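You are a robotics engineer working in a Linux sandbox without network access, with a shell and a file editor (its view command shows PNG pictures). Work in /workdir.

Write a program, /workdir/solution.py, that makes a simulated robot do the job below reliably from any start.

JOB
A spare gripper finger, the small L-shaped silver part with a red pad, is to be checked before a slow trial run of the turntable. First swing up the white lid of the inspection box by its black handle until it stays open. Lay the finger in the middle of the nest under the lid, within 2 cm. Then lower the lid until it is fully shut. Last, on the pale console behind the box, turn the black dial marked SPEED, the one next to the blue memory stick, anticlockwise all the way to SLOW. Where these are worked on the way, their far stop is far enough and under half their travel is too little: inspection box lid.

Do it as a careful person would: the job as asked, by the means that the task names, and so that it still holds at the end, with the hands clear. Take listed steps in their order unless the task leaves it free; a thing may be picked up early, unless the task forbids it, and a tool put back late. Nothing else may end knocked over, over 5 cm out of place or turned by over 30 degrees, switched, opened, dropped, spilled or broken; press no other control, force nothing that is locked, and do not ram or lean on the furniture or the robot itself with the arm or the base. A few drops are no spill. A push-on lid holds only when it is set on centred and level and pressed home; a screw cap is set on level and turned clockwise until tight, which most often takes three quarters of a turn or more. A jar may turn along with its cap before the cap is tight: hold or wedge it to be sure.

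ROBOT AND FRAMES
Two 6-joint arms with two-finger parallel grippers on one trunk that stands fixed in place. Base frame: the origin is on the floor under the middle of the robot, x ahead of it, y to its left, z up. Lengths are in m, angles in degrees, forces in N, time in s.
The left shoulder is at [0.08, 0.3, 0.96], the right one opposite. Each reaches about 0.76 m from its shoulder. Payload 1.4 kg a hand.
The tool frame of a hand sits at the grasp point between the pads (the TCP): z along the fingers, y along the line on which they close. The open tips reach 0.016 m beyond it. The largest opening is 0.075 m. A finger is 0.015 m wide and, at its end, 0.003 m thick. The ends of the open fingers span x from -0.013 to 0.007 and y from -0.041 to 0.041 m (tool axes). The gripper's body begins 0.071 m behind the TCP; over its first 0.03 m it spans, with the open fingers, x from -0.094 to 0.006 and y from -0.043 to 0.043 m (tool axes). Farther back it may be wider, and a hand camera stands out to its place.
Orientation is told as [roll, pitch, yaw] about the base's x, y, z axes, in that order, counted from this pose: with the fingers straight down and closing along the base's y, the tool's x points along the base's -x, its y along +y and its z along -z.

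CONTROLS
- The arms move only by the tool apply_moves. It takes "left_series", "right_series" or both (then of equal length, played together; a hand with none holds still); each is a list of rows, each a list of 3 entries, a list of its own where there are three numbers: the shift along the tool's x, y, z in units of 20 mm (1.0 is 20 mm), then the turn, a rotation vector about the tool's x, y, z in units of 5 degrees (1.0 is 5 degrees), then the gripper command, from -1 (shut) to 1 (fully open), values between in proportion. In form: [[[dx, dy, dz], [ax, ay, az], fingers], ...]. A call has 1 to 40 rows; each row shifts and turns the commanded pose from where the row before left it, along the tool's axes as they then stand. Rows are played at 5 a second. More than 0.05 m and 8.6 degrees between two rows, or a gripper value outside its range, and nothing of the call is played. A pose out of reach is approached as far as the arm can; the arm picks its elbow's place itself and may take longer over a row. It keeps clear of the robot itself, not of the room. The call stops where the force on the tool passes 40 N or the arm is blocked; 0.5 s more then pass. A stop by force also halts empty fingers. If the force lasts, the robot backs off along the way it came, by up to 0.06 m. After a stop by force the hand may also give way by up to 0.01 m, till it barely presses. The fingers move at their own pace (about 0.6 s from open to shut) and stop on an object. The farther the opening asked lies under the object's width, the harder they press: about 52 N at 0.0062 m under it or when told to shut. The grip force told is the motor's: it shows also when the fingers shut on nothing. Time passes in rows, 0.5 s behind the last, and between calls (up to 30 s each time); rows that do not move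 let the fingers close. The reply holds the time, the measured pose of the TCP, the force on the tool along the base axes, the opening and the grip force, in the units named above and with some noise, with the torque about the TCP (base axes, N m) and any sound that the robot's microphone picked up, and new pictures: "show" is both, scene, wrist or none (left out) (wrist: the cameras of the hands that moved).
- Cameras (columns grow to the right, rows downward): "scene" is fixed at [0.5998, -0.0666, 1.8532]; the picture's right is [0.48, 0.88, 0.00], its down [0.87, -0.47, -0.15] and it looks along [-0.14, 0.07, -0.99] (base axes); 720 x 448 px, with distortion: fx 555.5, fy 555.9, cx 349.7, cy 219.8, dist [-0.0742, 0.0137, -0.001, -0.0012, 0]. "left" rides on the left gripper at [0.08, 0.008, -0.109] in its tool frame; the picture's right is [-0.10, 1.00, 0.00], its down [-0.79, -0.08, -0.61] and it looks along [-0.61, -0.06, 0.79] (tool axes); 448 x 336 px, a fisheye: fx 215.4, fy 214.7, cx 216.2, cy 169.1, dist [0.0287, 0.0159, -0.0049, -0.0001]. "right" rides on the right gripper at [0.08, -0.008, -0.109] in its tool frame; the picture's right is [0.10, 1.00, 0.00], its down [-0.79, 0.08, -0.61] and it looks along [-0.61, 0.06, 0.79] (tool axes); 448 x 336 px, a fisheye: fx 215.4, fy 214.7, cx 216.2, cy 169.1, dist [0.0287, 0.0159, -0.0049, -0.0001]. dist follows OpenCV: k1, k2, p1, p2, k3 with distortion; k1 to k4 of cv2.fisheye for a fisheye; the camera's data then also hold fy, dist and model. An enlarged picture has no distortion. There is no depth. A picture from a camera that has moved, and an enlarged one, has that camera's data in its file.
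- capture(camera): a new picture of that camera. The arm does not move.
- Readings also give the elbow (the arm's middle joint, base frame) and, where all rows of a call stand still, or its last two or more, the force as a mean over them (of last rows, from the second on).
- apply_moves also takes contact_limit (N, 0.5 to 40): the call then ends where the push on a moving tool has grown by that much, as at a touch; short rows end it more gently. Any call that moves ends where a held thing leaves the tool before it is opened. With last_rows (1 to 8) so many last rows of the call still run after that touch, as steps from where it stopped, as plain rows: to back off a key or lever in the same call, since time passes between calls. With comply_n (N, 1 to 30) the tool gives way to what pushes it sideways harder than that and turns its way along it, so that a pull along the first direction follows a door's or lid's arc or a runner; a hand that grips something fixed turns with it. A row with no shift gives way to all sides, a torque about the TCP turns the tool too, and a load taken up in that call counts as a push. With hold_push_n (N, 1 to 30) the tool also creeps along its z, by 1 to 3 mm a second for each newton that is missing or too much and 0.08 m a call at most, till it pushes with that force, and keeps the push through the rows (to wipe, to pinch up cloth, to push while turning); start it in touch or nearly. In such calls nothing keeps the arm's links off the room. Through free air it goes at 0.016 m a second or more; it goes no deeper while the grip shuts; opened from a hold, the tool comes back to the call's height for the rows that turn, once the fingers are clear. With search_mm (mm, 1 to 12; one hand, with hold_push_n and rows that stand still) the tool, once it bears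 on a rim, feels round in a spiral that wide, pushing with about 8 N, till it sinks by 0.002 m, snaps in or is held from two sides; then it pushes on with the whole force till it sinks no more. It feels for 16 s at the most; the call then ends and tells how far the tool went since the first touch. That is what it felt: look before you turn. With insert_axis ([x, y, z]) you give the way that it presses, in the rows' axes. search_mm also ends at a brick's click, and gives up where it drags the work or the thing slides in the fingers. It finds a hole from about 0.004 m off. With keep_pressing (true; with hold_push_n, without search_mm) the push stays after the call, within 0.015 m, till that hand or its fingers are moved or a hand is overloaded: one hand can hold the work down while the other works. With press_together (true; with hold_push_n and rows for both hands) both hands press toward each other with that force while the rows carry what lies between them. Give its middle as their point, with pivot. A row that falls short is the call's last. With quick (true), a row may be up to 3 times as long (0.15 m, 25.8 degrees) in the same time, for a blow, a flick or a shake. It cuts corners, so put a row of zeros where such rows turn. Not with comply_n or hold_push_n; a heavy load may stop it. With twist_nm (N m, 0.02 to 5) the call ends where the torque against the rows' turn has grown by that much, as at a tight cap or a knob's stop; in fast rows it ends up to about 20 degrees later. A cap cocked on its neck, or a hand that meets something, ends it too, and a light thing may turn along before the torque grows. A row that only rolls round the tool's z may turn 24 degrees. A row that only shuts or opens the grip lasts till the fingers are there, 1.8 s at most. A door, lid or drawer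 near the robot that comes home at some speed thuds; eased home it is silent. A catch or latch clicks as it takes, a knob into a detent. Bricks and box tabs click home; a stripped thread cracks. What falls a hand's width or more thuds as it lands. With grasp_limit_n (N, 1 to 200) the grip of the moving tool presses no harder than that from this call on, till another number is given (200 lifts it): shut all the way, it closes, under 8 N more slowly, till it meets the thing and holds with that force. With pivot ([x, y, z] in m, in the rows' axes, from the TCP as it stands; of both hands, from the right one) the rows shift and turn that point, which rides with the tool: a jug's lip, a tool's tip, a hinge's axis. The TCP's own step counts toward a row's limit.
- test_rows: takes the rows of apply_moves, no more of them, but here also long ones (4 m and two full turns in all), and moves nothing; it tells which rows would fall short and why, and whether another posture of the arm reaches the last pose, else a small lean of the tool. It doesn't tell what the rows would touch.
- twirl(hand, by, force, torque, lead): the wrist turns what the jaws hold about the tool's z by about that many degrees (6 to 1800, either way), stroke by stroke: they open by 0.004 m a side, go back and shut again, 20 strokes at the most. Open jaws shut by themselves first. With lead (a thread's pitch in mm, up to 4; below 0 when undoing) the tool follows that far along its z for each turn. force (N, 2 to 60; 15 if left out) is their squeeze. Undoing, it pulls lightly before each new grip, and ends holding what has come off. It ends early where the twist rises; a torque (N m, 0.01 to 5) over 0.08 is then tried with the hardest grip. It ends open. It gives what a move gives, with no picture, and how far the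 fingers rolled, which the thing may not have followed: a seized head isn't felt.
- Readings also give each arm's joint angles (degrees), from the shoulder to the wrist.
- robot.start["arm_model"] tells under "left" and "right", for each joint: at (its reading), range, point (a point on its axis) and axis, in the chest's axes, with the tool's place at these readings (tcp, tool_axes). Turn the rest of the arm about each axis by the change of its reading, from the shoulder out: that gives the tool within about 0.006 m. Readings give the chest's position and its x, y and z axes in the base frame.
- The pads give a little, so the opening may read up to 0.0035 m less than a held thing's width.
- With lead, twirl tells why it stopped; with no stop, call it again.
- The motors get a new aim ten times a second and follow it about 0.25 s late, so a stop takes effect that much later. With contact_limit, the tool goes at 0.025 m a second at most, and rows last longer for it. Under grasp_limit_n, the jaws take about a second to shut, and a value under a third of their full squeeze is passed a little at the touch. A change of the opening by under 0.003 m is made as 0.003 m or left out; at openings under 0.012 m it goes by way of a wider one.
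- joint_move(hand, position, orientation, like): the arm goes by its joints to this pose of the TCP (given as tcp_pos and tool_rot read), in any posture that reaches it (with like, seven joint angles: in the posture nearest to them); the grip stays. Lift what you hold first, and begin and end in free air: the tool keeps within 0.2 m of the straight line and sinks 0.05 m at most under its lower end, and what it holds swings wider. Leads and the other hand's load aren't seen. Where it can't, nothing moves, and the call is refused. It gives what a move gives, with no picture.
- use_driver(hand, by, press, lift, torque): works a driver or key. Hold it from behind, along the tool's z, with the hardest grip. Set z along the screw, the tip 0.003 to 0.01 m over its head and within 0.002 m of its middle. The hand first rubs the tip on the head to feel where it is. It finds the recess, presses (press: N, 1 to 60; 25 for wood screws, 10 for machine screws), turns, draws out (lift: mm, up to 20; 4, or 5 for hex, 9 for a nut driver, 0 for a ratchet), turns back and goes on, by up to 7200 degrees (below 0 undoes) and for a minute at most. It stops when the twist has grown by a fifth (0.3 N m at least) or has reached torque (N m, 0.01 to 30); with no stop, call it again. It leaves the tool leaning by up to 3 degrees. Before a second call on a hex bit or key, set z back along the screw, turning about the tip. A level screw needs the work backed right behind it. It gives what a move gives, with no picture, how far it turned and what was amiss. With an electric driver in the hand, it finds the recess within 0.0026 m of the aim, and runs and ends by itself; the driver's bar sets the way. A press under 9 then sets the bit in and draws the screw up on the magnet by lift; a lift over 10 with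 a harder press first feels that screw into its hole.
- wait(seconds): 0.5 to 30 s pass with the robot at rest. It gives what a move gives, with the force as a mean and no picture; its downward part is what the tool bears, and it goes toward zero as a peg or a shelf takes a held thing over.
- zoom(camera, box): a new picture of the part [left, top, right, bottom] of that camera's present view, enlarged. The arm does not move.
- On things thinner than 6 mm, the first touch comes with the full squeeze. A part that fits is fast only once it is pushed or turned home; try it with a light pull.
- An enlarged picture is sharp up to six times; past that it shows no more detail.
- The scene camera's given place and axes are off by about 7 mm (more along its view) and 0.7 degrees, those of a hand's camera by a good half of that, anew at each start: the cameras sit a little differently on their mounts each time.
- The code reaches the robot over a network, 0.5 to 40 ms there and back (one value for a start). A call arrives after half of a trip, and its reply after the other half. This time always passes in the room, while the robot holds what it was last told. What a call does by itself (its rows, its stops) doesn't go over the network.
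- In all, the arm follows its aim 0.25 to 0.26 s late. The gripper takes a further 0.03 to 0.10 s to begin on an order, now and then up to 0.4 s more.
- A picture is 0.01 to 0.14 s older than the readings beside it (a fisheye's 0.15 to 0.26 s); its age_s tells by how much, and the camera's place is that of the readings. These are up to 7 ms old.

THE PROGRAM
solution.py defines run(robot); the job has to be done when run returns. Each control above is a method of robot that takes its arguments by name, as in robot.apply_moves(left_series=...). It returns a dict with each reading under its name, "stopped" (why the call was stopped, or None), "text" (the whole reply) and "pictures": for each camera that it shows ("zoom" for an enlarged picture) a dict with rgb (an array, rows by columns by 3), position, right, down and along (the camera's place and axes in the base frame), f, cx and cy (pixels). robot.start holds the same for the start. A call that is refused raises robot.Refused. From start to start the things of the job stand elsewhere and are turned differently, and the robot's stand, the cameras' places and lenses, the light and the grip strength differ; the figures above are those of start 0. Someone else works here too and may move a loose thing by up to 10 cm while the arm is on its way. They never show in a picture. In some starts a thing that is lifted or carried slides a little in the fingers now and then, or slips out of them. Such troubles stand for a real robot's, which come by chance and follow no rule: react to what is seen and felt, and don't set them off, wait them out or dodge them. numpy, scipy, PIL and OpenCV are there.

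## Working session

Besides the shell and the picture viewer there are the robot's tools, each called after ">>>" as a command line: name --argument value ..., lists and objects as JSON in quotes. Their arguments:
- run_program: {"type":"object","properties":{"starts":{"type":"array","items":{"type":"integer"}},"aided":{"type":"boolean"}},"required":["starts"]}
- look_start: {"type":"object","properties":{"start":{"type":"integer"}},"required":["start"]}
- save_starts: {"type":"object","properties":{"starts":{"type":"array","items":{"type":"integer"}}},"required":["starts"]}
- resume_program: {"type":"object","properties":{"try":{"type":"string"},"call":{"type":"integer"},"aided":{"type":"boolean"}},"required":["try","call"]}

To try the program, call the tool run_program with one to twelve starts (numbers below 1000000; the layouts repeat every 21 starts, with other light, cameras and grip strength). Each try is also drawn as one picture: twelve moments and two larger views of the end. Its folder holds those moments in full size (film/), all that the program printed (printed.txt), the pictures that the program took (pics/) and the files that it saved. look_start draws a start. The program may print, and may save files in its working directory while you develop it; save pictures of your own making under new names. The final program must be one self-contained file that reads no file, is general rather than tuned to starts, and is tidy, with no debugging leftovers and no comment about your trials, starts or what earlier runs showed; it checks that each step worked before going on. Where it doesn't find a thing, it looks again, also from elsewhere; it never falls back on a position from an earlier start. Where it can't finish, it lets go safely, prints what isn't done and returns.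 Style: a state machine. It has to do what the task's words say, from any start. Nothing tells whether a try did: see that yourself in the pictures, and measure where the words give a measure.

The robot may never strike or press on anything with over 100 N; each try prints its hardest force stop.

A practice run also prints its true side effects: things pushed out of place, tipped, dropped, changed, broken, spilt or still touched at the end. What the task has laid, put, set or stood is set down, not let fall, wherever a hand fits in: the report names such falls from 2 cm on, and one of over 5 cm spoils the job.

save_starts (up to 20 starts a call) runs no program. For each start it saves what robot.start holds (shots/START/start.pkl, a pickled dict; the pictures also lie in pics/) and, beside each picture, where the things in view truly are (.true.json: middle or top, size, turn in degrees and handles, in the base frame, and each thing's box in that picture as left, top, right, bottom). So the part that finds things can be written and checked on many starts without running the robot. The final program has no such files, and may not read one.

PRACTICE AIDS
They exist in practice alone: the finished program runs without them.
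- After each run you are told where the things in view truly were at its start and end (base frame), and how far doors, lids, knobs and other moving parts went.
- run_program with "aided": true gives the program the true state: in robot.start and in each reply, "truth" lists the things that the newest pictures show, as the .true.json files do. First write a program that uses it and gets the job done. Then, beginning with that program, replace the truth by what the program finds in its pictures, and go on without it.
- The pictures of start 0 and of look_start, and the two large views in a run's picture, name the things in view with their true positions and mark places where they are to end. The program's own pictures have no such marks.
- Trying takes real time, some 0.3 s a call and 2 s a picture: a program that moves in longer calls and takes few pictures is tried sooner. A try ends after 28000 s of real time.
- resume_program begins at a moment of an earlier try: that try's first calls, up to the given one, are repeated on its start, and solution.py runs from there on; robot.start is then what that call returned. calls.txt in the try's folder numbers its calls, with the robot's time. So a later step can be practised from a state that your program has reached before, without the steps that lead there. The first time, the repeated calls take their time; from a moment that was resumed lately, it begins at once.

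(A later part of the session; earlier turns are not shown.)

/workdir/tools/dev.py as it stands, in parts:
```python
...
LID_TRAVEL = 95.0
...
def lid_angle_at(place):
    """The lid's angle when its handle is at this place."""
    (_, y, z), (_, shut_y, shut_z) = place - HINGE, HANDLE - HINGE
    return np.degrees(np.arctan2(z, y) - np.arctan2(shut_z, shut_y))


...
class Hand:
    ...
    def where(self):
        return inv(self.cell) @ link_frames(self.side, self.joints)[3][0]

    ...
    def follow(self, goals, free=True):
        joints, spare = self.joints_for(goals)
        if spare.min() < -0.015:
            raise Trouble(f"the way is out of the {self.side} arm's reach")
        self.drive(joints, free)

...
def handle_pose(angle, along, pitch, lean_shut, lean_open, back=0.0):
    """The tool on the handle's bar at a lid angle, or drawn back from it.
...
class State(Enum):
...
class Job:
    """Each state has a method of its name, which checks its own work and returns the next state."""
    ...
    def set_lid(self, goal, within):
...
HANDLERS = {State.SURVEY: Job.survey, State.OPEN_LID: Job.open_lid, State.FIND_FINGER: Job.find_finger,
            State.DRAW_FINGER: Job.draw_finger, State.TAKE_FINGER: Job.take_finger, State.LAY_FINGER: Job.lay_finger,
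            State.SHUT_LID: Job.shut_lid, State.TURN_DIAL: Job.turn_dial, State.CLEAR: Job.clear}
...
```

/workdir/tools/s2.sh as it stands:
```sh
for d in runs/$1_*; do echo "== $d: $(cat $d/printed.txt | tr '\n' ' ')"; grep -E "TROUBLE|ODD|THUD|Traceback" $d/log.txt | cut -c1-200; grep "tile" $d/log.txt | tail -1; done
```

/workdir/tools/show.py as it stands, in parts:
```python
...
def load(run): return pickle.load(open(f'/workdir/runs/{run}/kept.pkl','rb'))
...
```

>>> run_program --starts '[562,601,604,608,613,617]'

```text
start 562: the program ran to its end; ended at 256 s after 79 calls; force stops 0; side effects: none; picture: runs/039_start562/film.png
truly, at the start (base frame, m): inspection box lid middle [0.64, 0.116, 0.874], turned to -0.0 degrees (shut 0.0, open 95.0); gripper finger middle [0.642, 0.271, 0.808], turned -90.0 degrees; speed dial middle [0.632, -0.206, 0.872], turned to 50.0 degrees (shut 0.0, open 100.0); check button middle [0.59, 0.203, 0.831], slid to -0.0 (shut 0.0, open 0.003); memory stick middle [0.57, -0.206, 0.89], turned -180.0 degrees; save button middle [0.578, -0.095, 0.863], slid to -0.0 (shut 0.0, open 0.003); reset button middle [0.63, -0.095, 0.863], slid to -0.0 (shut 0.0, open 0.003); socket screw middle [0.772, 0.195, 0.805], turned 68.0 degrees; direction dial middle [0.714, -0.206, 0.872], turned to 0.0 degrees (shut 0.0, open 90.0); socket screw middle [0.778, 0.128, 0.805], turned -112.0 degrees; home button middle [0.682, -0.095, 0.863], slid to -0.0 (shut 0.0, open 0.003)
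truly, at the end (base frame, m): inspection box lid middle [0.64, 0.116, 0.874], turned to -0.0 degrees (shut 0.0, open 95.0); speed dial middle [0.632, -0.206, 0.872], turned to -0.0 degrees (shut 0.0, open 100.0); memory stick middle [0.57, -0.206, 0.89], turned -180.0 degrees; check button middle [0.59, 0.203, 0.831], slid to -0.0 (shut 0.0, open 0.003); save button middle [0.578, -0.095, 0.863], slid to -0.0 (shut 0.0, open 0.003); reset button middle [0.63, -0.095, 0.863], slid to -0.0 (shut 0.0, open 0.003); direction dial middle [0.714, -0.206, 0.872], turned to 0.0 degrees (shut 0.0, open 90.0)
truly, parts that move: inspection box lid turns from 0 (shut) to 95 (open) degrees: -0 at the start, -0 to 95 on the way, -0 at the end; speed dial turns from 0 (shut) to 100 (open) degrees: 50 at the start, -0 to 50 on the way, -0 at the end; check button slides from 0 (shut) to 3 (open) mm: -0 at the start, -0 to -0 on the way, -0 at the end; save button slides from 0 (shut) to 3 (open) mm: -0 at the start, -0 to -0 on the way, -0 at the end; reset button slides from 0 (shut) to 3 (open) mm: -0 at the start, -0 to -0 on the way, -0 at the end; direction dial turns from 0 (shut) to 90 (open) degrees: 0 at the start, 0 to 0 on the way, 0 at the end; home button slides from 0 (shut) to 3 (open) mm: -0 at the start, -0 to -0 on the way, -0 at the end; start button slides from 0 (shut) to 3 (open) mm: -0 at the start, -0 to -0 on the way, -0 at the end
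Done: the finger is in the nest, the lid is shut and SPEED is at SLOW.

start 601: the program ran to its end; ended at 250 s after 84 calls; force stops 0; side effects: none; picture: runs/039_start601/film.png
truly, at the start (base frame, m): inspection box lid middle [0.59, 0.066, 0.874], turned to -0.0 degrees (shut 0.0, open 95.0); gripper finger middle [0.626, 0.303, 0.808], turned -90.0 degrees; speed dial middle [0.582, -0.256, 0.872], turned to 50.0 degrees (shut 0.0, open 100.0); memory stick middle [0.52, -0.256, 0.89], turned -180.0 degrees; check button middle [0.54, 0.153, 0.831], slid to -0.0 (shut 0.0, open 0.003); save button middle [0.528, -0.145, 0.863], slid to -0.0 (shut 0.0, open 0.003); reset button middle [0.58, -0.145, 0.863], slid to -0.0 (shut 0.0, open 0.003); direction dial middle [0.664, -0.256, 0.872], turned to 0.0 degrees (shut 0.0, open 90.0); home button middle [0.632, -0.145, 0.863], slid to -0.0 (shut 0.0, open 0.003); socket screw middle [0.722, 0.145, 0.805], turned 68.0 degrees; start button middle [0.684, -0.145, 0.863], slid to -0.0 (shut 0.0, open 0.003); socket screw middle [0.728, 0.078, 0.805], turned -112.0 degrees; mode dial middle [0.741, -0.256, 0.872], turned to 0.0 degrees (shut 0.0, open 90.0)
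truly, at the end (base frame, m): inspection box lid middle [0.59, 0.066, 0.874], turned to -0.0 degrees (shut 0.0, open 95.0); gripper finger middle [0.592, 0.06, 0.832], turned -160.0 degrees; inspection box nest top [0.59, 0.063, 0.824], turned -180.0 degrees; speed dial middle [0.582, -0.256, 0.872], turned to -0.0 degrees (shut 0.0, open 100.0); memory stick middle [0.52, -0.256, 0.89], turned -180.0 degrees; save button middle [0.528, -0.145, 0.863], slid to -0.0 (shut 0.0, open 0.003); check button middle [0.54, 0.153, 0.831], slid to -0.0 (shut 0.0, open 0.003); reset button middle [0.58, -0.145, 0.863], slid to -0.0 (shut 0.0, open 0.003); home button middle [0.632, -0.145, 0.863], slid to -0.0 (shut 0.0, open 0.003); direction dial middle [0.664, -0.256, 0.872], turned to 0.0 degrees (shut 0.0, open 90.0); start button middle [0.684, -0.145, 0.863], slid to -0.0 (shut 0.0, open 0.003)
truly, parts that move: inspection box lid turns from 0 (shut) to 95 (open) degrees: -0 at the start, -0 to 95 on the way, -0 at the end; speed dial turns from 0 (shut) to 100 (open) degrees: 50 at the start, -0 to 50 on the way, -0 at the end; check button slides from 0 (shut) to 3 (open) mm: -0 at the start, -0 to -0 on the way, -0 at the end; save button slides from 0 (shut) to 3 (open) mm: -0 at the start, -0 to -0 on the way, -0 at the end; reset button slides from 0 (shut) to 3 (open) mm: -0 at the start, -0 to -0 on the way, -0 at the end; direction dial turns from 0 (shut) to 90 (open) degrees: 0 at the start, 0 to 0 on the way, 0 at the end; home button slides from 0 (shut) to 3 (open) mm: -0 at the start, -0 to -0 on the way, -0 at the end; start button slides from 0 (shut) to 3 (open) mm: -0 at the start, -0 to -0 on the way, -0 at the end
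Done: the finger is in the nest, the lid is shut and SPEED is at SLOW.

start 604: the program ran to its end; ended at 259 s after 82 calls; force stops 0; side effects: none; picture: runs/039_start604/film.png
truly, at the start (base frame, m): inspection box lid middle [0.64, 0.116, 0.874], turned to -0.0 degrees (shut 0.0, open 95.0); gripper finger middle [0.642, 0.271, 0.808], turned -90.0 degrees; speed dial middle [0.632, -0.206, 0.872], turned to 50.0 degrees (shut 0.0, open 100.0); check button middle [0.59, 0.203, 0.831], slid to -0.0 (shut 0.0, open 0.003); memory stick middle [0.57, -0.206, 0.89], turned -180.0 degrees; save button middle [0.578, -0.095, 0.863], slid to -0.0 (shut 0.0, open 0.003); reset button middle [0.63, -0.095, 0.863], slid to -0.0 (shut 0.0, open 0.003); socket screw middle [0.772, 0.195, 0.805], turned 68.0 degrees; direction dial middle [0.714, -0.206, 0.872], turned to 0.0 degrees (shut 0.0, open 90.0); socket screw middle [0.778, 0.128, 0.805], turned -112.0 degrees; home button middle [0.682, -0.095, 0.863], slid to -0.0 (shut 0.0, open 0.003)
truly, at the end (base frame, m): inspection box lid middle [0.64, 0.116, 0.874], turned to -0.0 degrees (shut 0.0, open 95.0); speed dial middle [0.632, -0.206, 0.872], turned to -0.0 degrees (shut 0.0, open 100.0); memory stick middle [0.57, -0.206, 0.89], turned -180.0 degrees; check button middle [0.59, 0.203, 0.831], slid to -0.0 (shut 0.0, open 0.003); save button middle [0.578, -0.095, 0.863], slid to -0.0 (shut 0.0, open 0.003); reset button middle [0.63, -0.095, 0.863], slid to -0.0 (shut 0.0, open 0.003); direction dial middle [0.714, -0.206, 0.872], turned to 0.0 degrees (shut 0.0, open 90.0)
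truly, parts that move: inspection box lid turns from 0 (shut) to 95 (open) degrees: -0 at the start, -0 to 95 on the way, -0 at the end; speed dial turns from 0 (shut) to 100 (open) degrees: 50 at the start, -0 to 50 on the way, -0 at the end; check button slides from 0 (shut) to 3 (open) mm: -0 at the start, -0 to -0 on the way, -0 at the end; save button slides from 0 (shut) to 3 (open) mm: -0 at the start, -0 to -0 on the way, -0 at the end; reset button slides from 0 (shut) to 3 (open) mm: -0 at the start, -0 to -0 on the way, -0 at the end; direction dial turns from 0 (shut) to 90 (open) degrees: 0 at the start, 0 to 0 on the way, 0 at the end; home button slides from 0 (shut) to 3 (open) mm: -0 at the start, -0 to -0 on the way, -0 at the end; start button slides from 0 (shut) to 3 (open) mm: -0 at the start, -0 to -0 on the way, -0 at the end
Done: the finger is in the nest, the lid is shut and SPEED is at SLOW.

start 608: the program ran to its end; ended at 282 s after 90 calls; force stops 0; side effects: none; picture: runs/039_start608/film.png
truly, at the start (base frame, m): inspection box lid middle [0.59, 0.016, 0.874], turned to -0.0 degrees (shut 0.0, open 95.0); gripper finger middle [0.744, 0.193, 0.808], turned -90.0 degrees; speed dial middle [0.582, -0.306, 0.872], turned to 50.0 degrees (shut 0.0, open 100.0); memory stick middle [0.52, -0.306, 0.89], turned -180.0 degrees; save button middle [0.528, -0.195, 0.863], slid to -0.0 (shut 0.0, open 0.003); check button middle [0.54, 0.103, 0.831], slid to -0.0 (shut 0.0, open 0.003); reset button middle [0.58, -0.195, 0.863], slid to -0.0 (shut 0.0, open 0.003); home button middle [0.632, -0.195, 0.863], slid to -0.0 (shut 0.0, open 0.003); direction dial middle [0.664, -0.306, 0.872], turned to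 0.0 degrees (shut 0.0, open 90.0); socket screw middle [0.722, 0.095, 0.805], turned 68.0 degrees; start button middle [0.684, -0.195, 0.863], slid to -0.0 (shut 0.0, open 0.003); mode dial middle [0.741, -0.306, 0.872], turned to 0.0 degrees (shut 0.0, open 90.0); socket screw middle [0.728, 0.028, 0.805], turned -112.0 degrees
truly, at the end (base frame, m): inspection box lid middle [0.59, 0.016, 0.874], turned to -0.0 degrees (shut 0.0, open 95.0); gripper finger middle [0.594, 0.015, 0.832], turned -161.0 degrees; inspection box nest top [0.59, 0.013, 0.824], turned -180.0 degrees; speed dial middle [0.582, -0.306, 0.872], turned to -0.0 degrees (shut 0.0, open 100.0); memory stick middle [0.52, -0.306, 0.89], turned -180.0 degrees; save button middle [0.528, -0.195, 0.863], slid to -0.0 (shut 0.0, open 0.003); reset button middle [0.58, -0.195, 0.863], slid to -0.0 (shut 0.0, open 0.003); check button middle [0.54, 0.103, 0.831], slid to -0.0 (shut 0.0, open 0.003); home button middle [0.632, -0.195, 0.863], slid to -0.0 (shut 0.0, open 0.003); direction dial middle [0.664, -0.306, 0.872], turned to 0.0 degrees (shut 0.0, open 90.0); start button middle [0.684, -0.195, 0.863], slid to -0.0 (shut 0.0, open 0.003)
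truly, parts that move: inspection box lid turns from 0 (shut) to 95 (open) degrees: -0 at the start, -0 to 95 on the way, -0 at the end; speed dial turns from 0 (shut) to 100 (open) degrees: 50 at the start, -0 to 50 on the way, -0 at the end; save button slides from 0 (shut) to 3 (open) mm: -0 at the start, -0 to -0 on the way, -0 at the end; check button slides from 0 (shut) to 3 (open) mm: -0 at the start, -0 to -0 on the way, -0 at the end; reset button slides from 0 (shut) to 3 (open) mm: -0 at the start, -0 to -0 on the way, -0 at the end; home button slides from 0 (shut) to 3 (open) mm: -0 at the start, -0 to -0 on the way, -0 at the end; direction dial turns from 0 (shut) to 90 (open) degrees: 0 at the start, 0 to 0 on the way, 0 at the end; start button slides from 0 (shut) to 3 (open) mm: -0 at the start, -0 to -0 on the way, -0 at the end
Done: the finger is in the nest, the lid is shut and SPEED is at SLOW.

start 613: the program ran to its end; ended at 255 s after 84 calls; force stops 0; side effects: none; picture: runs/039_start613/film.png
truly, at the start (base frame, m): inspection box lid middle [0.59, 0.066, 0.874], turned to -0.0 degrees (shut 0.0, open 95.0); gripper finger middle [0.592, 0.317, 0.808], turned -90.0 degrees; speed dial middle [0.582, -0.256, 0.872], turned to 50.0 degrees (shut 0.0, open 100.0); check button middle [0.54, 0.153, 0.831], slid to -0.0 (shut 0.0, open 0.003); memory stick middle [0.52, -0.256, 0.89], turned -180.0 degrees; save button middle [0.528, -0.145, 0.863], slid to -0.0 (shut 0.0, open 0.003); reset button middle [0.58, -0.145, 0.863], slid to -0.0 (shut 0.0, open 0.003); direction dial middle [0.664, -0.256, 0.872], turned to 0.0 degrees (shut 0.0, open 90.0); home button middle [0.632, -0.145, 0.863],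 slid to -0.0 (shut 0.0, open 0.003); socket screw middle [0.722, 0.145, 0.805], turned 68.0 degrees; socket screw middle [0.728, 0.078, 0.805], turned -112.0 degrees; start button middle [0.684, -0.145, 0.863], slid to -0.0 (shut 0.0, open 0.003); mode dial middle [0.741, -0.256, 0.872], turned to 0.0 degrees (shut 0.0, open 90.0)
truly, at the end (base frame, m): inspection box lid middle [0.59, 0.066, 0.874], turned to 0.0 degrees (shut 0.0, open 95.0); gripper finger middle [0.592, 0.063, 0.832], turned -162.0 degrees; inspection box nest top [0.59, 0.063, 0.824], turned -180.0 degrees; speed dial middle [0.582, -0.256, 0.872], turned to -0.0 degrees (shut 0.0, open 100.0); memory stick middle [0.52, -0.256, 0.89], turned -180.0 degrees; save button middle [0.528, -0.145, 0.863], slid to -0.0 (shut 0.0, open 0.003); check button middle [0.54, 0.153, 0.831], slid to -0.0 (shut 0.0, open 0.003); reset button middle [0.58, -0.145, 0.863], slid to -0.0 (shut 0.0, open 0.003); home button middle [0.632, -0.145, 0.863], slid to -0.0 (shut 0.0, open 0.003); direction dial middle [0.664, -0.256, 0.872], turned to 0.0 degrees (shut 0.0, open 90.0); start button middle [0.684, -0.145, 0.863], slid to -0.0 (shut 0.0, open 0.003)
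truly, parts that move: inspection box lid turns from 0 (shut) to 95 (open) degrees: -0 at the start, -0 to 95 on the way, 0 at the end; speed dial turns from 0 (shut) to 100 (open) degrees: 50 at the start, -0 to 50 on the way, -0 at the end; check button slides from 0 (shut) to 3 (open) mm: -0 at the start, -0 to -0 on the way, -0 at the end; save button slides from 0 (shut) to 3 (open) mm: -0 at the start, -0 to -0 on the way, -0 at the end; reset button slides from 0 (shut) to 3 (open) mm: -0 at the start, -0 to -0 on the way, -0 at the end; direction dial turns from 0 (shut) to 90 (open) degrees: 0 at the start, 0 to 0 on the way, 0 at the end; home button slides from 0 (shut) to 3 (open) mm: -0 at the start, -0 to -0 on the way, -0 at the end; start button slides from 0 (shut) to 3 (open) mm: -0 at the start, -0 to -0 on the way, -0 at the end
Done: the finger is in the nest, the lid is shut and SPEED is at SLOW.

start 617: the program ran to its end; ended at 255 s after 90 calls; force stops 0; side effects: none; picture: runs/039_start617/film.png
truly, at the start (base frame, m): inspection box lid middle [0.59, 0.066, 0.874], turned to -0.0 degrees (shut 0.0, open 95.0); gripper finger middle [0.745, 0.294, 0.808], turned -90.0 degrees; speed dial middle [0.582, -0.256, 0.872], turned to 50.0 degrees (shut 0.0, open 100.0); check button middle [0.54, 0.153, 0.831], slid to -0.0 (shut 0.0, open 0.003); memory stick middle [0.52, -0.256, 0.89], turned -180.0 degrees; save button middle [0.528, -0.145, 0.863], slid to -0.0 (shut 0.0, open 0.003); reset button middle [0.58, -0.145, 0.863], slid to -0.0 (shut 0.0, open 0.003); direction dial middle [0.664, -0.256, 0.872], turned to 0.0 degrees (shut 0.0, open 90.0); home button middle [0.632, -0.145, 0.863], slid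 to -0.0 (shut 0.0, open 0.003); socket screw middle [0.722, 0.145, 0.805], turned 68.0 degrees; socket screw middle [0.728, 0.078, 0.805], turned -112.0 degrees; start button middle [0.684, -0.145, 0.863], slid to -0.0 (shut 0.0, open 0.003); mode dial middle [0.741, -0.256, 0.872], turned to 0.0 degrees (shut 0.0, open 90.0)
truly, at the end (base frame, m): inspection box lid middle [0.59, 0.066, 0.874], turned to -0.0 degrees (shut 0.0, open 95.0); gripper finger middle [0.592, 0.061, 0.832], turned -169.0 degrees; inspection box nest top [0.59, 0.063, 0.824], turned -180.0 degrees; speed dial middle [0.582, -0.256, 0.872], turned to -0.0 degrees (shut 0.0, open 100.0); memory stick middle [0.52, -0.256, 0.89], turned -180.0 degrees; save button middle [0.528, -0.145, 0.863], slid to -0.0 (shut 0.0, open 0.003); check button middle [0.54, 0.153, 0.831], slid to -0.0 (shut 0.0, open 0.003); reset button middle [0.58, -0.145, 0.863], slid to -0.0 (shut 0.0, open 0.003); home button middle [0.632, -0.145, 0.863], slid to -0.0 (shut 0.0, open 0.003); direction dial middle [0.664, -0.256, 0.872], turned to 0.0 degrees (shut 0.0, open 90.0); start button middle [0.684, -0.145, 0.863], slid to -0.0 (shut 0.0, open 0.003)
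truly, parts that move: inspection box lid turns from 0 (shut) to 95 (open) degrees: -0 at the start, -0 to 95 on the way, -0 at the end; speed dial turns from 0 (shut) to 100 (open) degrees: 50 at the start, -0 to 50 on the way, -0 at the end; check button slides from 0 (shut) to 3 (open) mm: -0 at the start, -0 to -0 on the way, -0 at the end; save button slides from 0 (shut) to 3 (open) mm: -0 at the start, -0 to -0 on the way, -0 at the end; reset button slides from 0 (shut) to 3 (open) mm: -0 at the start, -0 to -0 on the way, -0 at the end; direction dial turns from 0 (shut) to 90 (open) degrees: 0 at the start, 0 to 0 on the way, 0 at the end; home button slides from 0 (shut) to 3 (open) mm: -0 at the start, -0 to -0 on the way, -0 at the end; start button slides from 0 (shut) to 3 (open) mm: -0 at the start, -0 to -0 on the way, -0 at the end
Done: the finger is in the nest, the lid is shut and SPEED is at SLOW.
```

```bash
cd /workdir && sh tools/s2.sh 039; ls runs/039_start604 runs/039_start604/pics | head -80
```

```text
== runs/039_start562: Done: the finger is in the nest, the lid is shut and SPEED is at SLOW. 
ODD left 60.5 [] [14. 22.  5.] [-1.  2. -2.] [  46.   75.   56.  -45.  142. -107.]
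   tile [0.  0.  0.8] share 0.47 [ -0.9  -3.5 831.7] yaw -61 up 1
== runs/039_start601: Done: the finger is in the nest, the lid is shut and SPEED is at SLOW. 
   tile [0.  0.  0.8] share 0.51 [  2.8  -5.8 831.7] yaw -69 up 1
== runs/039_start604: Done: the finger is in the nest, the lid is shut and SPEED is at SLOW. 
THUD 169.9
   tile [0.  0.  0.8] share 0.51 [  0.5  -9.3 831.8] yaw -61 up 1
== runs/039_start608: Done: the finger is in the nest, the lid is shut and SPEED is at SLOW. 
THUD 216.0
   tile [0.  0.  0.8] share 0.46 [  4.8  -2.  831.5] yaw -71 up 1
== runs/039_start613: Done: the finger is in the nest, the lid is shut and SPEED is at SLOW. 
   tile [0.  0.  0.8] share 0.53 [  2.   -2.9 832.1] yaw -72 up 1
== runs/039_start617: Done: the finger is in the nest, the lid is shut and SPEED is at SLOW. 
   tile [0.  0.  0.8] share 0.56 [  1.9  -5.5 832.1] yaw -79 up 1
runs/039_start604:
calls.txt
film
film.png
kept.pkl
log.txt
pics
printed.txt
solution.py

runs/039_start604/pics:
000_left.json
000_left.png
000_right.json
000_right.png
000_scene.json
000_scene.png
006_left.json
006_left.png
010_left.json
010_left.png
030_left.json
030_left.png
033_zoom.json
033_zoom.png
037_left.json
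037_left.png
038_zoom.json
038_zoom.png
047_left.json
047_left.png
056_zoom.json
056_zoom.png
060_left.json
060_left.png
064_left.json
064_left.png
079_left.json
079_left.png
084_right.json
084_right.png
085_zoom.json
085_zoom.png
090_right.json
090_right.png
105_right.json
105_right.png
106_zoom.json
106_zoom.png
```

View /workdir/runs/039_start604/film.png

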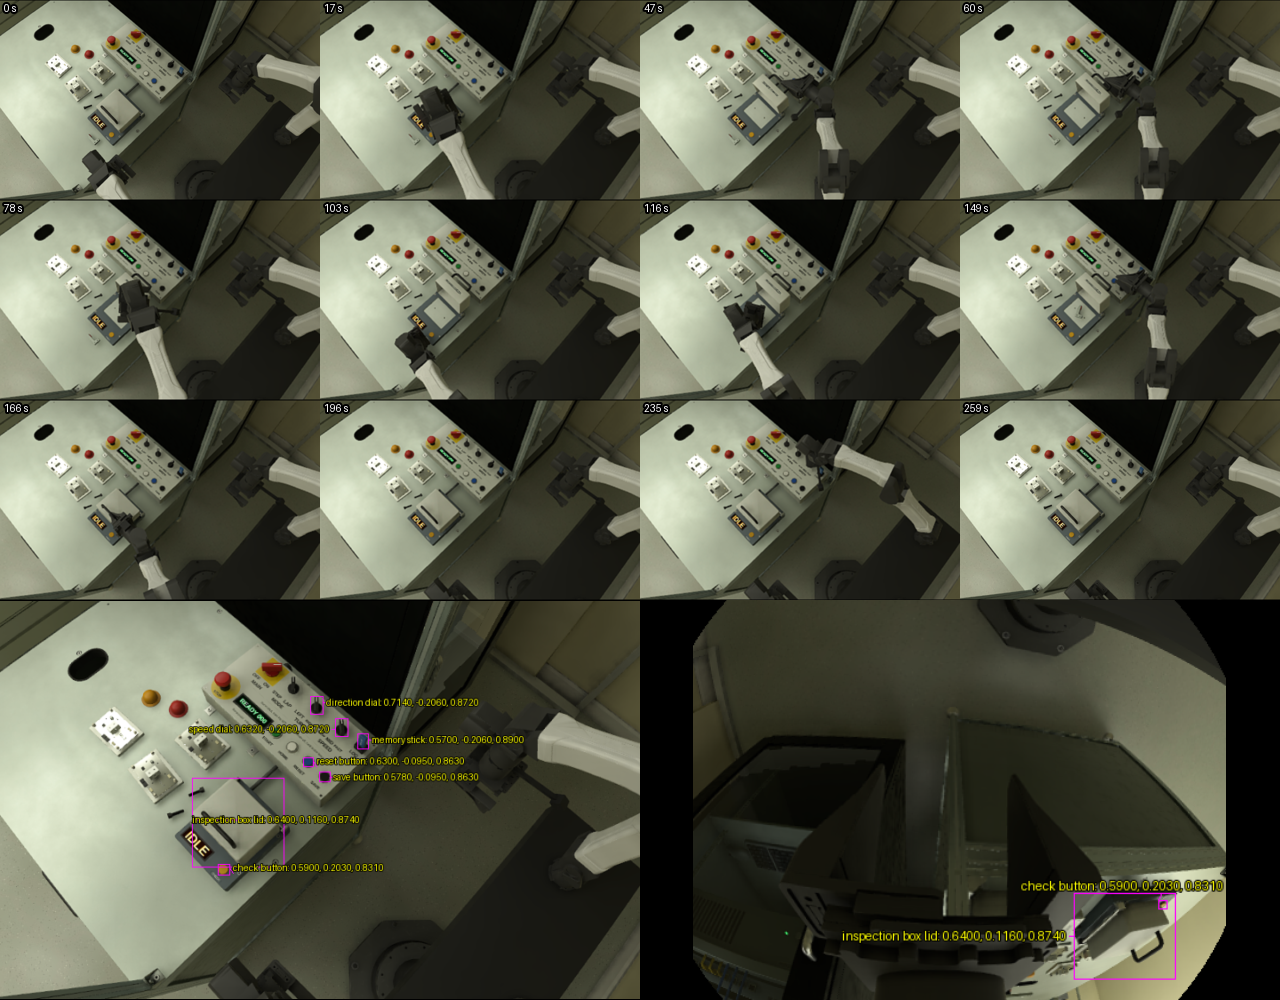

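```bash
cd /workdir && cat tools/debug.py | head -120; grep -n -B8 -A10 THUD runs/039_start604/log.txt; grep -n -B8 -A10 THUD runs/039_start608/log.txt
```

```text
import pickle, copy
KEPT=[];LINES=[];np.set_printoptions(suppress=True,linewidth=200)
def note(*a): LINES.append(' '.join(str(x) for x in a))
def keep(*a):
    b=[]
    for x in a:
        if isinstance(x,View):
            x=dict(x.__dict__,_slopes={},_masks={},half=1)
        b.append(x)
    KEPT.append(b)
def unkeep(d):
    v=View.__new__(View);v.__dict__.update(d);v._slopes={};v._masks={};v.centre=v.centre-0.5*("half" not in d);return v
def dump():
    pickle.dump(KEPT,open('kept.pkl','wb'));open('log.txt','w').write('\n'.join(LINES)+'\n')
def desc(T):
    R=T[:3,:3];return 'hd %.0f pitch %.0f'%(np.degrees(np.arctan2(-R[0,1],R[1,1])),np.degrees(np.arcsin(-R[2,0])))
def desc_finger(F): return '%s yaw %.0f up %.0f'%((F[:3,3]*1000).round(1),np.degrees(np.arctan2(F[1,0],F[0,0])),F[2,2])
def desc_plan(p):
    if p is None or isinstance(p,np.ndarray): return p
    if isinstance(p,tuple): return [(T[:3,3].round(3),T[:3,2].round(2)) for T in p]
    return (p.width,p.opening,desc(p.take),desc(p.lay))
def log(h,tag):
    W=h.where();r=h.reply
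    note('  ',tag,'t',r.get('clock'),'at',(W[:3,3]*1000).round(1),desc(W),'aim-tool',((h.aim-h.tool)[:3,3]*1000).round(0),'F',r[h.side+'_ft_force'],'T',r[h.side+'_wrist_torque'],'open',h.opening,'gf',r[h.side+'_grasp_force'],[l for l in r['text'].split('\n') if 'sound' in l or 'heard' in l])
def odd(h,r,aims,last):
    d=step_of(inv(h.aim)@h.tool);far=last and (np.linalg.norm(d[:3])>0.025 or np.linalg.norm(d[3:])>0.12)
    extra=[l for l in r['text'].split('\n') if not l.startswith(('clock','left_','right_','chest','heard')) and 'joints allow' not in l]
    if 'thud' in r['text']: note('THUD',r['clock'])
    if far or any(l not in SEEN for l in extra):
        SEEN.update(extra);note('ODD' if far else 'TEXT',h.side,r['clock'],extra,(d[:3]*1000).round(),np.degrees(d[3:]).round(),h.reading.round())
    if far: note(solve_joints(h.side,np.array(aims))[0].round()[::6])
SEEN=set()
_run=run
def run(robot):
    try: _run(robot)
    except Exception:
        import traceback;note(traceback.format_exc());raise
    finally: dump()
46-   look left moved [ 0.3 -1.   0.9] dq [-0.5 -0.  -0.1 -0.  -0.1  1.3] share [0.51] mount 0.74
47-   lid 94.9 share 0.57
48-  plan left 2.393848710332479 [ -0.02  85.     0.   -95.  ]
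49-      travel [-1.6 -0.1  0.1] [ 0.1 -0.5  0.7  0.3  0.2  0.4] [ 1.  1.  1. -1.  1. -1.]
50-   look left moved [0. 0. 0.] dq [-0.5 -0.  -0.1 -0.  -0.1  1.3] share [0.2] mount 0.74
51-      approach [-0.4  0.1  0.3] [3.1, -3.6, -2.2]
52-   at handle t 154.1 at [ -20.4 -156.7  936. ] hd 178 pitch -5 aim-tool [1. 1. 7.] F [3.1, -3.6, -2.2] T [0.07, 0.02, 0.04] open 0.0369 gf 0.1 []
53-   handle t 157.2 at [ -20.3 -156.6  938.7] hd 171 pitch -4 aim-tool [1. 1. 5.] F [2.9, -3.0, 0.3] T [-0.09, 0.14, 0.07] open 0.0099 gf 33.8 []
54:THUD 169.9
55-   swung -1.8 cmd -2.0 t 169.9 at [-20.9  38.8 915.6] hd 0 pitch 85 aim-tool [ -0.   4. -10.] F [0.2, -0.9, 2.9] T [0.21, 0.14, 0.27] open 0.0098 gf 33.6 ['heard: thud']
56-   swung -1.9 cmd -4.5 t 172.6 at [-20.7  38.9 915.2] hd -0 pitch 84 aim-tool [ -1.   8. -14.] F [-1.2, -2.2, 2.6] T [0.22, 0.08, 0.39] open 0.0098 gf 33.8 []
57-   released t 174.5 at [-20.7  40.  914.6] hd 0 pitch 84 aim-tool [-0.  3. -7.] F [-0.1, -1.0, 0.7] T [0.03, -0.07, 0.04] open 0.0378 gf 0.1 []
58-      travel [-0.9 -1.  -6.1] [ 0.1  0.5  0.2  0.1 -0.1  0.2] [-1.  1. -1.  1. -1.  1.]
59-   mount left [ 4.2  5.4 -3.7] 0.60
60-   look left moved [ 0.3 -1.  -0.3] dq [-0.4  0.  -0.1 -0.2 -0.   1.6] share [0.4] mount 0.74
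61-   lid 0.3 share 0.53
62-TURN_DIAL 184.3 11.9
63-      travel [ 0.4 -0.4 -4.7] [-0.2  0.5 -0.1  0.1 -0.7  0.2] [-1.  1. -1. -1.  1.  1.]
64-   mount right [-0.   1.7 -3.6] 0.48
61-   look right moved [-0.1  0.4 -0.1] dq [-0.2  0.3 -0.   1.1 -0.1 -1.8] share [0.44] mount 0.81
62-   lid 95.0 share 0.53
63-  plan right 1.5949154203780394 [  0.01  65.   -10.   -75.  ]
64-      travel [0.8 0.4 1.3] [ 0.2 -0.4 -0.1  0.7  0.7 -0.2] [-1.  1.  1. -1. -1.  1.]
65-   look right moved [3.2 0.2 2.5] dq [ 0.1  0.2 -0.3  1.4  0.2 -0.8] share [0.38] mount 0.81
66-      approach [ 0.8 -1.1  0.4] [-2.7, -1.0, 2.7]
67-   at handle t 200.2 at [  10.8 -158.1  934.9] hd 1 pitch 14 aim-tool [ 1.  1. -5.] F [-2.7, -1.0, 2.7] T [0.03, 0.03, 0.07] open 0.0381 gf 0.0 []
68-   handle t 203.2 at [  11.8 -157.7  936.6] hd 4 pitch 14 aim-tool [ 0.  1. -6.] F [-3.9, -1.1, 0.6] T [0.01, 0.06, -0.04] open 0.01 gf 30.8 []
69:THUD 216.0
70-   swung -0.4 cmd -2.0 t 216.0 at [ 10.7  40.5 921. ] hd -0 pitch 64 aim-tool [ -2.   3. -14.] F [-6.9, -5.5, 1.0] T [0.24, -0.05, 0.11] open 0.0096 gf 30.3 ['heard: thud']
71-   swung -0.7 cmd -4.5 t 218.8 at [ 10.8  40.9 920.5] hd -1 pitch 65 aim-tool [ -2.   5. -18.] F [-8.4, -7.7, 1.8] T [0.26, -0.11, 0.12] open 0.0096 gf 29.8 []
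72-   released t 220.7 at [ 10.5  40.8 920.1] hd -1 pitch 65 aim-tool [-1.  3. -9.] F [-5.1, -3.5, 0.6] T [-0.04, 0.03, 0.0] open 0.0377 gf 0.1 []
73-      travel [-1.8 -0.1  1.3] [ 0.  -0.4  0.3  0.1 -0.1  0.1] [-1. -1. -1.  1. -1.  1.]
74-   mount right [ 0.5  7.3 -6.3] 0.72
75-   look right moved [-0.1 -0.9 -3.2] dq [ 0.1  0.2  0.1  1.3  0.4 -1.2] share [0.45] mount 0.81
76-   lid 0.0 share 0.42
77-TURN_DIAL 170.3 227.3
78-      travel [-0.7 -0.5 -2.8] [ 0.  -0.2  1.  -0.7  0.2 -0. ] [-1.  1. -1.  1.  1. -1.]
79-   mount right [-0.3  6.9 -5.8] 0.69
```

```bash
cd /workdir && for d in runs/03[0-9]_* runs/02[6-9]_*; do if [ -f $d/log.txt ]; then s=${d##*start}; echo "$d layout $((s%21)) $(grep THUD $d/log.txt | tr '\n' ' ')"; fi; done
```

```text
runs/030_start443 layout 2 
runs/030_start448 layout 7 
runs/030_start455 layout 14 
runs/030_start457 layout 16 
runs/030_start458 layout 17 
runs/030_start460 layout 19 THUD 180.2 
runs/030_start469 layout 7 THUD 172.6 
runs/030_start476 layout 14 
runs/030_start479 layout 17 
runs/030_start481 layout 19 
runs/032_start420 layout 0 THUD 176.3 
runs/032_start457 layout 16 
runs/032_start500 layout 17 
runs/032_start503 layout 20 
runs/032_start506 layout 2 THUD 165.9 
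runs/032_start511 layout 7 
runs/032_start518 layout 14 
runs/032_start521 layout 17 
runs/036_start511 layout 7 
runs/036_start525 layout 0 
runs/036_start527 layout 2 
runs/036_start529 layout 4 
runs/036_start532 layout 7 
runs/036_start537 layout 12 
runs/036_start539 layout 14 
runs/036_start542 layout 17 THUD 183.7 
runs/038_start527 layout 2 
runs/038_start541 layout 16 
runs/038_start544 layout 19 THUD 165.1 
runs/038_start548 layout 2 
runs/038_start553 layout 7 
runs/038_start562 layout 16 
runs/039_start562 layout 16 
runs/039_start601 layout 13 
runs/039_start604 layout 16 THUD 169.9 
runs/039_start608 layout 20 THUD 216.0 
runs/039_start613 layout 4 
runs/039_start617 layout 8 
runs/026_start312 layout 18 
runs/026_start401 layout 2 
runs/026_start402 layout 3 
runs/026_start406 layout 7 
runs/026_start413 layout 14 
runs/026_start415 layout 16 
runs/026_start416 layout 17 THUD 166.4 
runs/026_start418 layout 19 
runs/027_start399 layout 0 
runs/027_start404 layout 5 
runs/027_start416 layout 17 
runs/028_start420 layout 0 
runs/028_start421 layout 1 
runs/028_start422 layout 2 
runs/028_start424 layout 4 
runs/028_start425 layout 5 
runs/028_start426 layout 6 THUD 176.5 
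runs/028_start428 layout 8 
runs/028_start429 layout 9 THUD 237.2 
runs/028_start430 layout 10 
runs/028_start431 layout 11 
runs/028_start432 layout 12 
runs/028_start433 layout 13 
runs/029_start425 layout 5 
runs/029_start426 layout 6 
```

```bash
cd /workdir && sed -n 58,82p runs/039_start604/calls.txt | cut -c1-160; echo; grep -n "" runs/039_start608/calls.txt | sed -n 84,104p | cut -c1-160; cat tools/exp_hand.py | head -40; ls tools; grep -n "DEBUG" src/h_job.py | sed -n 1,40p | cut -c1-200
```

```text
58 184.3 s wait
59 184.3 s capture
60 195.8 s apply_moves
61 203.3 s apply_moves
62 204.3 s wait
63 204.3 s capture
64 209.3 s zoom
65 221.6 s apply_moves
66 222.6 s wait
67 222.6 s capture
68 224.6 s apply_moves
69 225.9 s apply_moves
70 226.8 s apply_moves
71 227.9 s apply_moves
72 228.9 s apply_moves
73 230.6 s apply_moves
74 235.1 s apply_moves
75 235.8 s apply_moves
76 237.8 s apply_moves
77 239.1 s apply_moves
78 247.4 s apply_moves
79 248.4 s wait
80 248.4 s capture
81 251.0 s zoom
82 259.1 s apply_moves

84:84 263.2 s apply_moves
85:85 264.6 s apply_moves
86:86 270.2 s apply_moves
87:87 271.2 s wait
88:88 271.3 s capture
89:89 273.9 s zoom
90:90 282.0 s apply_moves
import pickle
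def read_pose(r,side): return pose(r[side+'_tcp_pos'],rot('xyz',r[side+'_tool_rot'])@DOWN)
def tool_at(p,az,tilt,roll): return pose(p,rot('z',az)@rot('y',-tilt)@DOWN@rot('z',roll))
class XHand:
    def __init__(s,robot,side):
        s.robot=robot;s.side=side;s.r=robot.start;s.cmd=read_pose(s.r,side);s.g=1.0
    def play(s,path,**kw):
        rows=[]
        for T in path:
            st=step_of(inv(s.cmd)@T);s.cmd=T
            rows.append([(st[:3]/0.02).tolist(),(np.degrees(st[3:])/5).tolist(),s.g])
        for i in range(0,len(rows),40):
            s.r=s.robot.apply_moves(**{s.side+'_series':rows[i:i+40]},**kw)
        return s.r
    def go(s,T,step=0.03,turn=7.0,**kw): return s.play(line_between(s.cmd,T,step,turn),**kw)
    def now(s): return read_pose(s.r,s.side)
    def log(s,tag=''):
        N=s.now()
        print(tag,'t',s.r.get('clock'),'err',((N[:3,3]-s.cmd[:3,3])*1000).round(1),np.degrees(step_of(N@inv(s.cmd))[3:]).round(1),'F',s.r[s.side+'_ft_force'],'open',s.r[s.side+'_opening'],s.r['stopped'] or '')
def szoom(robot,X,h):
    v=View(robot.start['pictures']['scene']);cx,cy=v.pixels(carry(inv(v.pose),X))
    w=h*1.6;cx=np.clip(cx,w,720-w);cy=np.clip(cy,h,448-h)
    return robot.zoom(camera='scene',box=[int(cx-w),int(cy-h),int(cx+w),int(cy+h)])['pictures']['zoom']
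def true_cell(things):
    l=[t for t in things if t['name']=='inspection box lid'][0]
    return pose([l['pivot'][0],l['pivot'][1],0],rot('z',np.round(np.degrees(np.arctan2(l['axis'][1],l['axis'][0])))))@pose([0,0.067,0])
ba.pkl
ba.py
ba0.py
ba2.py
ba3.py
bb.pkl
bb.py
bb2.py
bb3.py
build.sh
c1.py
c2.py
cams.pkl
chk.py
core0.py
cur.py
d1.py
d2.py
d3.py
d4.py
d5.py
d6.py
debug.py
dev.py
e1.py
e2.py
e3.py
e4.py
err.pkl
exp_hand.py
f1.py
f2.py
f3.py
f4.py
f5.py
f6.py
f7.py
f8.py
final.py
final.sh
j1.py
j2.py
j3.py
k1.pkl
k1.py
k2.py
k3.py
l1.py
l2.py
lib.py
lint.py
looks.py
lp.py
m1.py
m2.py
m3.py
m4.py
m5.py
main.py
map.py
map2.py
old_outline.py
poses.txt
r1.py
r2.py
s2.sh
show.py
summ.py
t1.py
t10.py
t11.py
t12.py
t13.py
t14.py
t15.py
t16.py
t17.py
t18.py
t2.py
t3.py
t4.py
t5.py
t6.py
t7.py
t8.py
t9.py
v1.py
57:        note('  plan', hand.side, _, desc_plan(plan))  # DEBUG
85:        note('  scene share %.2f' % share)  # DEBUG
134:            log(hand, 'swung %.1f cmd %.1f' % (lid_angle_at(hand.where()[:3, 3]), leg[-1]))  # DEBUG
144:        log(hand, 'at handle')  # DEBUG
146:        log(hand, 'handle')  # DEBUG
154:        log(hand, 'released')  # DEBUG
184:            keep('tile', tile, camera, finger, share)  # DEBUG
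185:            note('   tile', places[0].round(2), 'share %.2f' % share, None if finger is None else desc_finger(finger))  # DEBUG
222:        keep('close', tile, hand.camera(view), finger, share)  # DEBUG
223:        note('   close share %.2f' % share, desc_finger(finger))  # DEBUG
239:        log(hand, 'down')  # DEBUG
241:        log(hand, 'drawn')  # DEBUG
250:        note('  plan', hand.side, cost, desc_plan(transfer))  # DEBUG
260:        log(hand, 'at finger')  # DEBUG
262:        log(hand, 'gripped')  # DEBUG
276:            log(hand, 'lifted')  # DEBUG
278:            log(hand, 'carried')  # DEBUG
286:        log(hand, 'down')  # DEBUG
306:        log(hand, 'at dial')  # DEBUG
308:        log(hand, 'gripped')  # DEBUG
312:        log(hand, 'turned')  # DEBUG
314:        log(hand, 'released')  # DEBUG
364:        note(state.name, job.hands[0].reply['clock'], job.hands[1].reply['clock'])  # DEBUG
369:            note('TROUBLE', trouble)  # DEBUG
```

```bash
cd /workdir && cat > tools/exp_thud.py <<'EOF'

def lead_lid(self, hand, hold, goal):
    way = np.sign(goal - LID_TRAVEL / 2)
    angles = goal - way * np.r_[92:19:-4, 17:8:-2, 8:4:-0.5, 4:-2.1:-0.25]
    angles = angles[way * (angles - self.lid) > 0]
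    if goal > 45:
        legs = [angles] + [goal + way * (beyond + np.linspace(0.25, 2.5, 10)) for beyond in (2.0,)]
        for leg in legs: hand.follow(handle_pose(leg[:, None], *hold), free=False)
        return
    cuts = [100, 30, 15, 8, 6, 4, 3, 2, 1, 0, -1, -2.1]
    for a, b in zip(cuts, cuts[1:]):
        leg = angles[(angles < a) & (angles >= b)]
        hand.follow(handle_pose(leg[:, None], *hold), free=False)
        r = hand.reply
        t = self.robot.capture(camera=hand.side).get('truth')
        lid = [x for x in t if x['name'] == 'inspection box lid']
        print('cmd %.1f hand %.1f' % (leg[-1], lid_angle_at(hand.where()[:3, 3])), 'true', [{k: v for k, v in l.items() if k in ('turned_to', 'at', 'angle', 'value', 'joint', 'middle')} for l in lid], 'aim-tool', ((hand.aim - hand.tool)[:3, 3] * 1000).round(0), r[hand.side + '_ft_force'], 'THUD' * ('thud' in r['text']))
    print(lid)
    raise SystemExit
Job.lead_lid = lead_lid
def open_lid(self):
    self.set_lid(LID_TRAVEL, 9.0)
    return State.SHUT_LID
HANDLERS[State.OPEN_LID] = open_lid
_run2 = run
def run(robot):
    try: _run2(robot)
    except SystemExit: pass
EOF
cat tools/dev.py tools/exp_thud.py > solution.py; python3 - <<'EOF'
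import json,glob
f=glob.glob('/workdir/shots/*/*scene*.true.json')[:1] or glob.glob('/workdir/shots/*/*/*scene*.true.json')[:1]
print(f); d=json.load(open(f[0])); d=d if isinstance(d,list) else d.get('things',d)
print([x for x in d if 'lid' in x['name']])
EOF
```

```text
['/workdir/shots/3/pics/000_scene.true.json']
[{'name': 'inspection box lid', 'centre': [0.59, 0.066, 0.874], 'handles': [[0.59, 0.105, 0.921]], 'moves': 'turns', 'axis': [1.0, 0.0, 0.0], 'pivot': [0.59, -0.001, 0.837], 'now': -0.0, 'shut_open': [0.0, 95.0], 'box': [227, 172, 329, 278]}]
```

```bash
cd /workdir && sed -i "s/('turned_to', 'at', 'angle', 'value', 'joint', 'middle')/('now',)/; /^    print(lid)/d" tools/exp_thud.py && cat tools/dev.py tools/exp_thud.py > solution.py && python3 -c "import ast;ast.parse(open('solution.py').read())"
```

```text
(no output)
```

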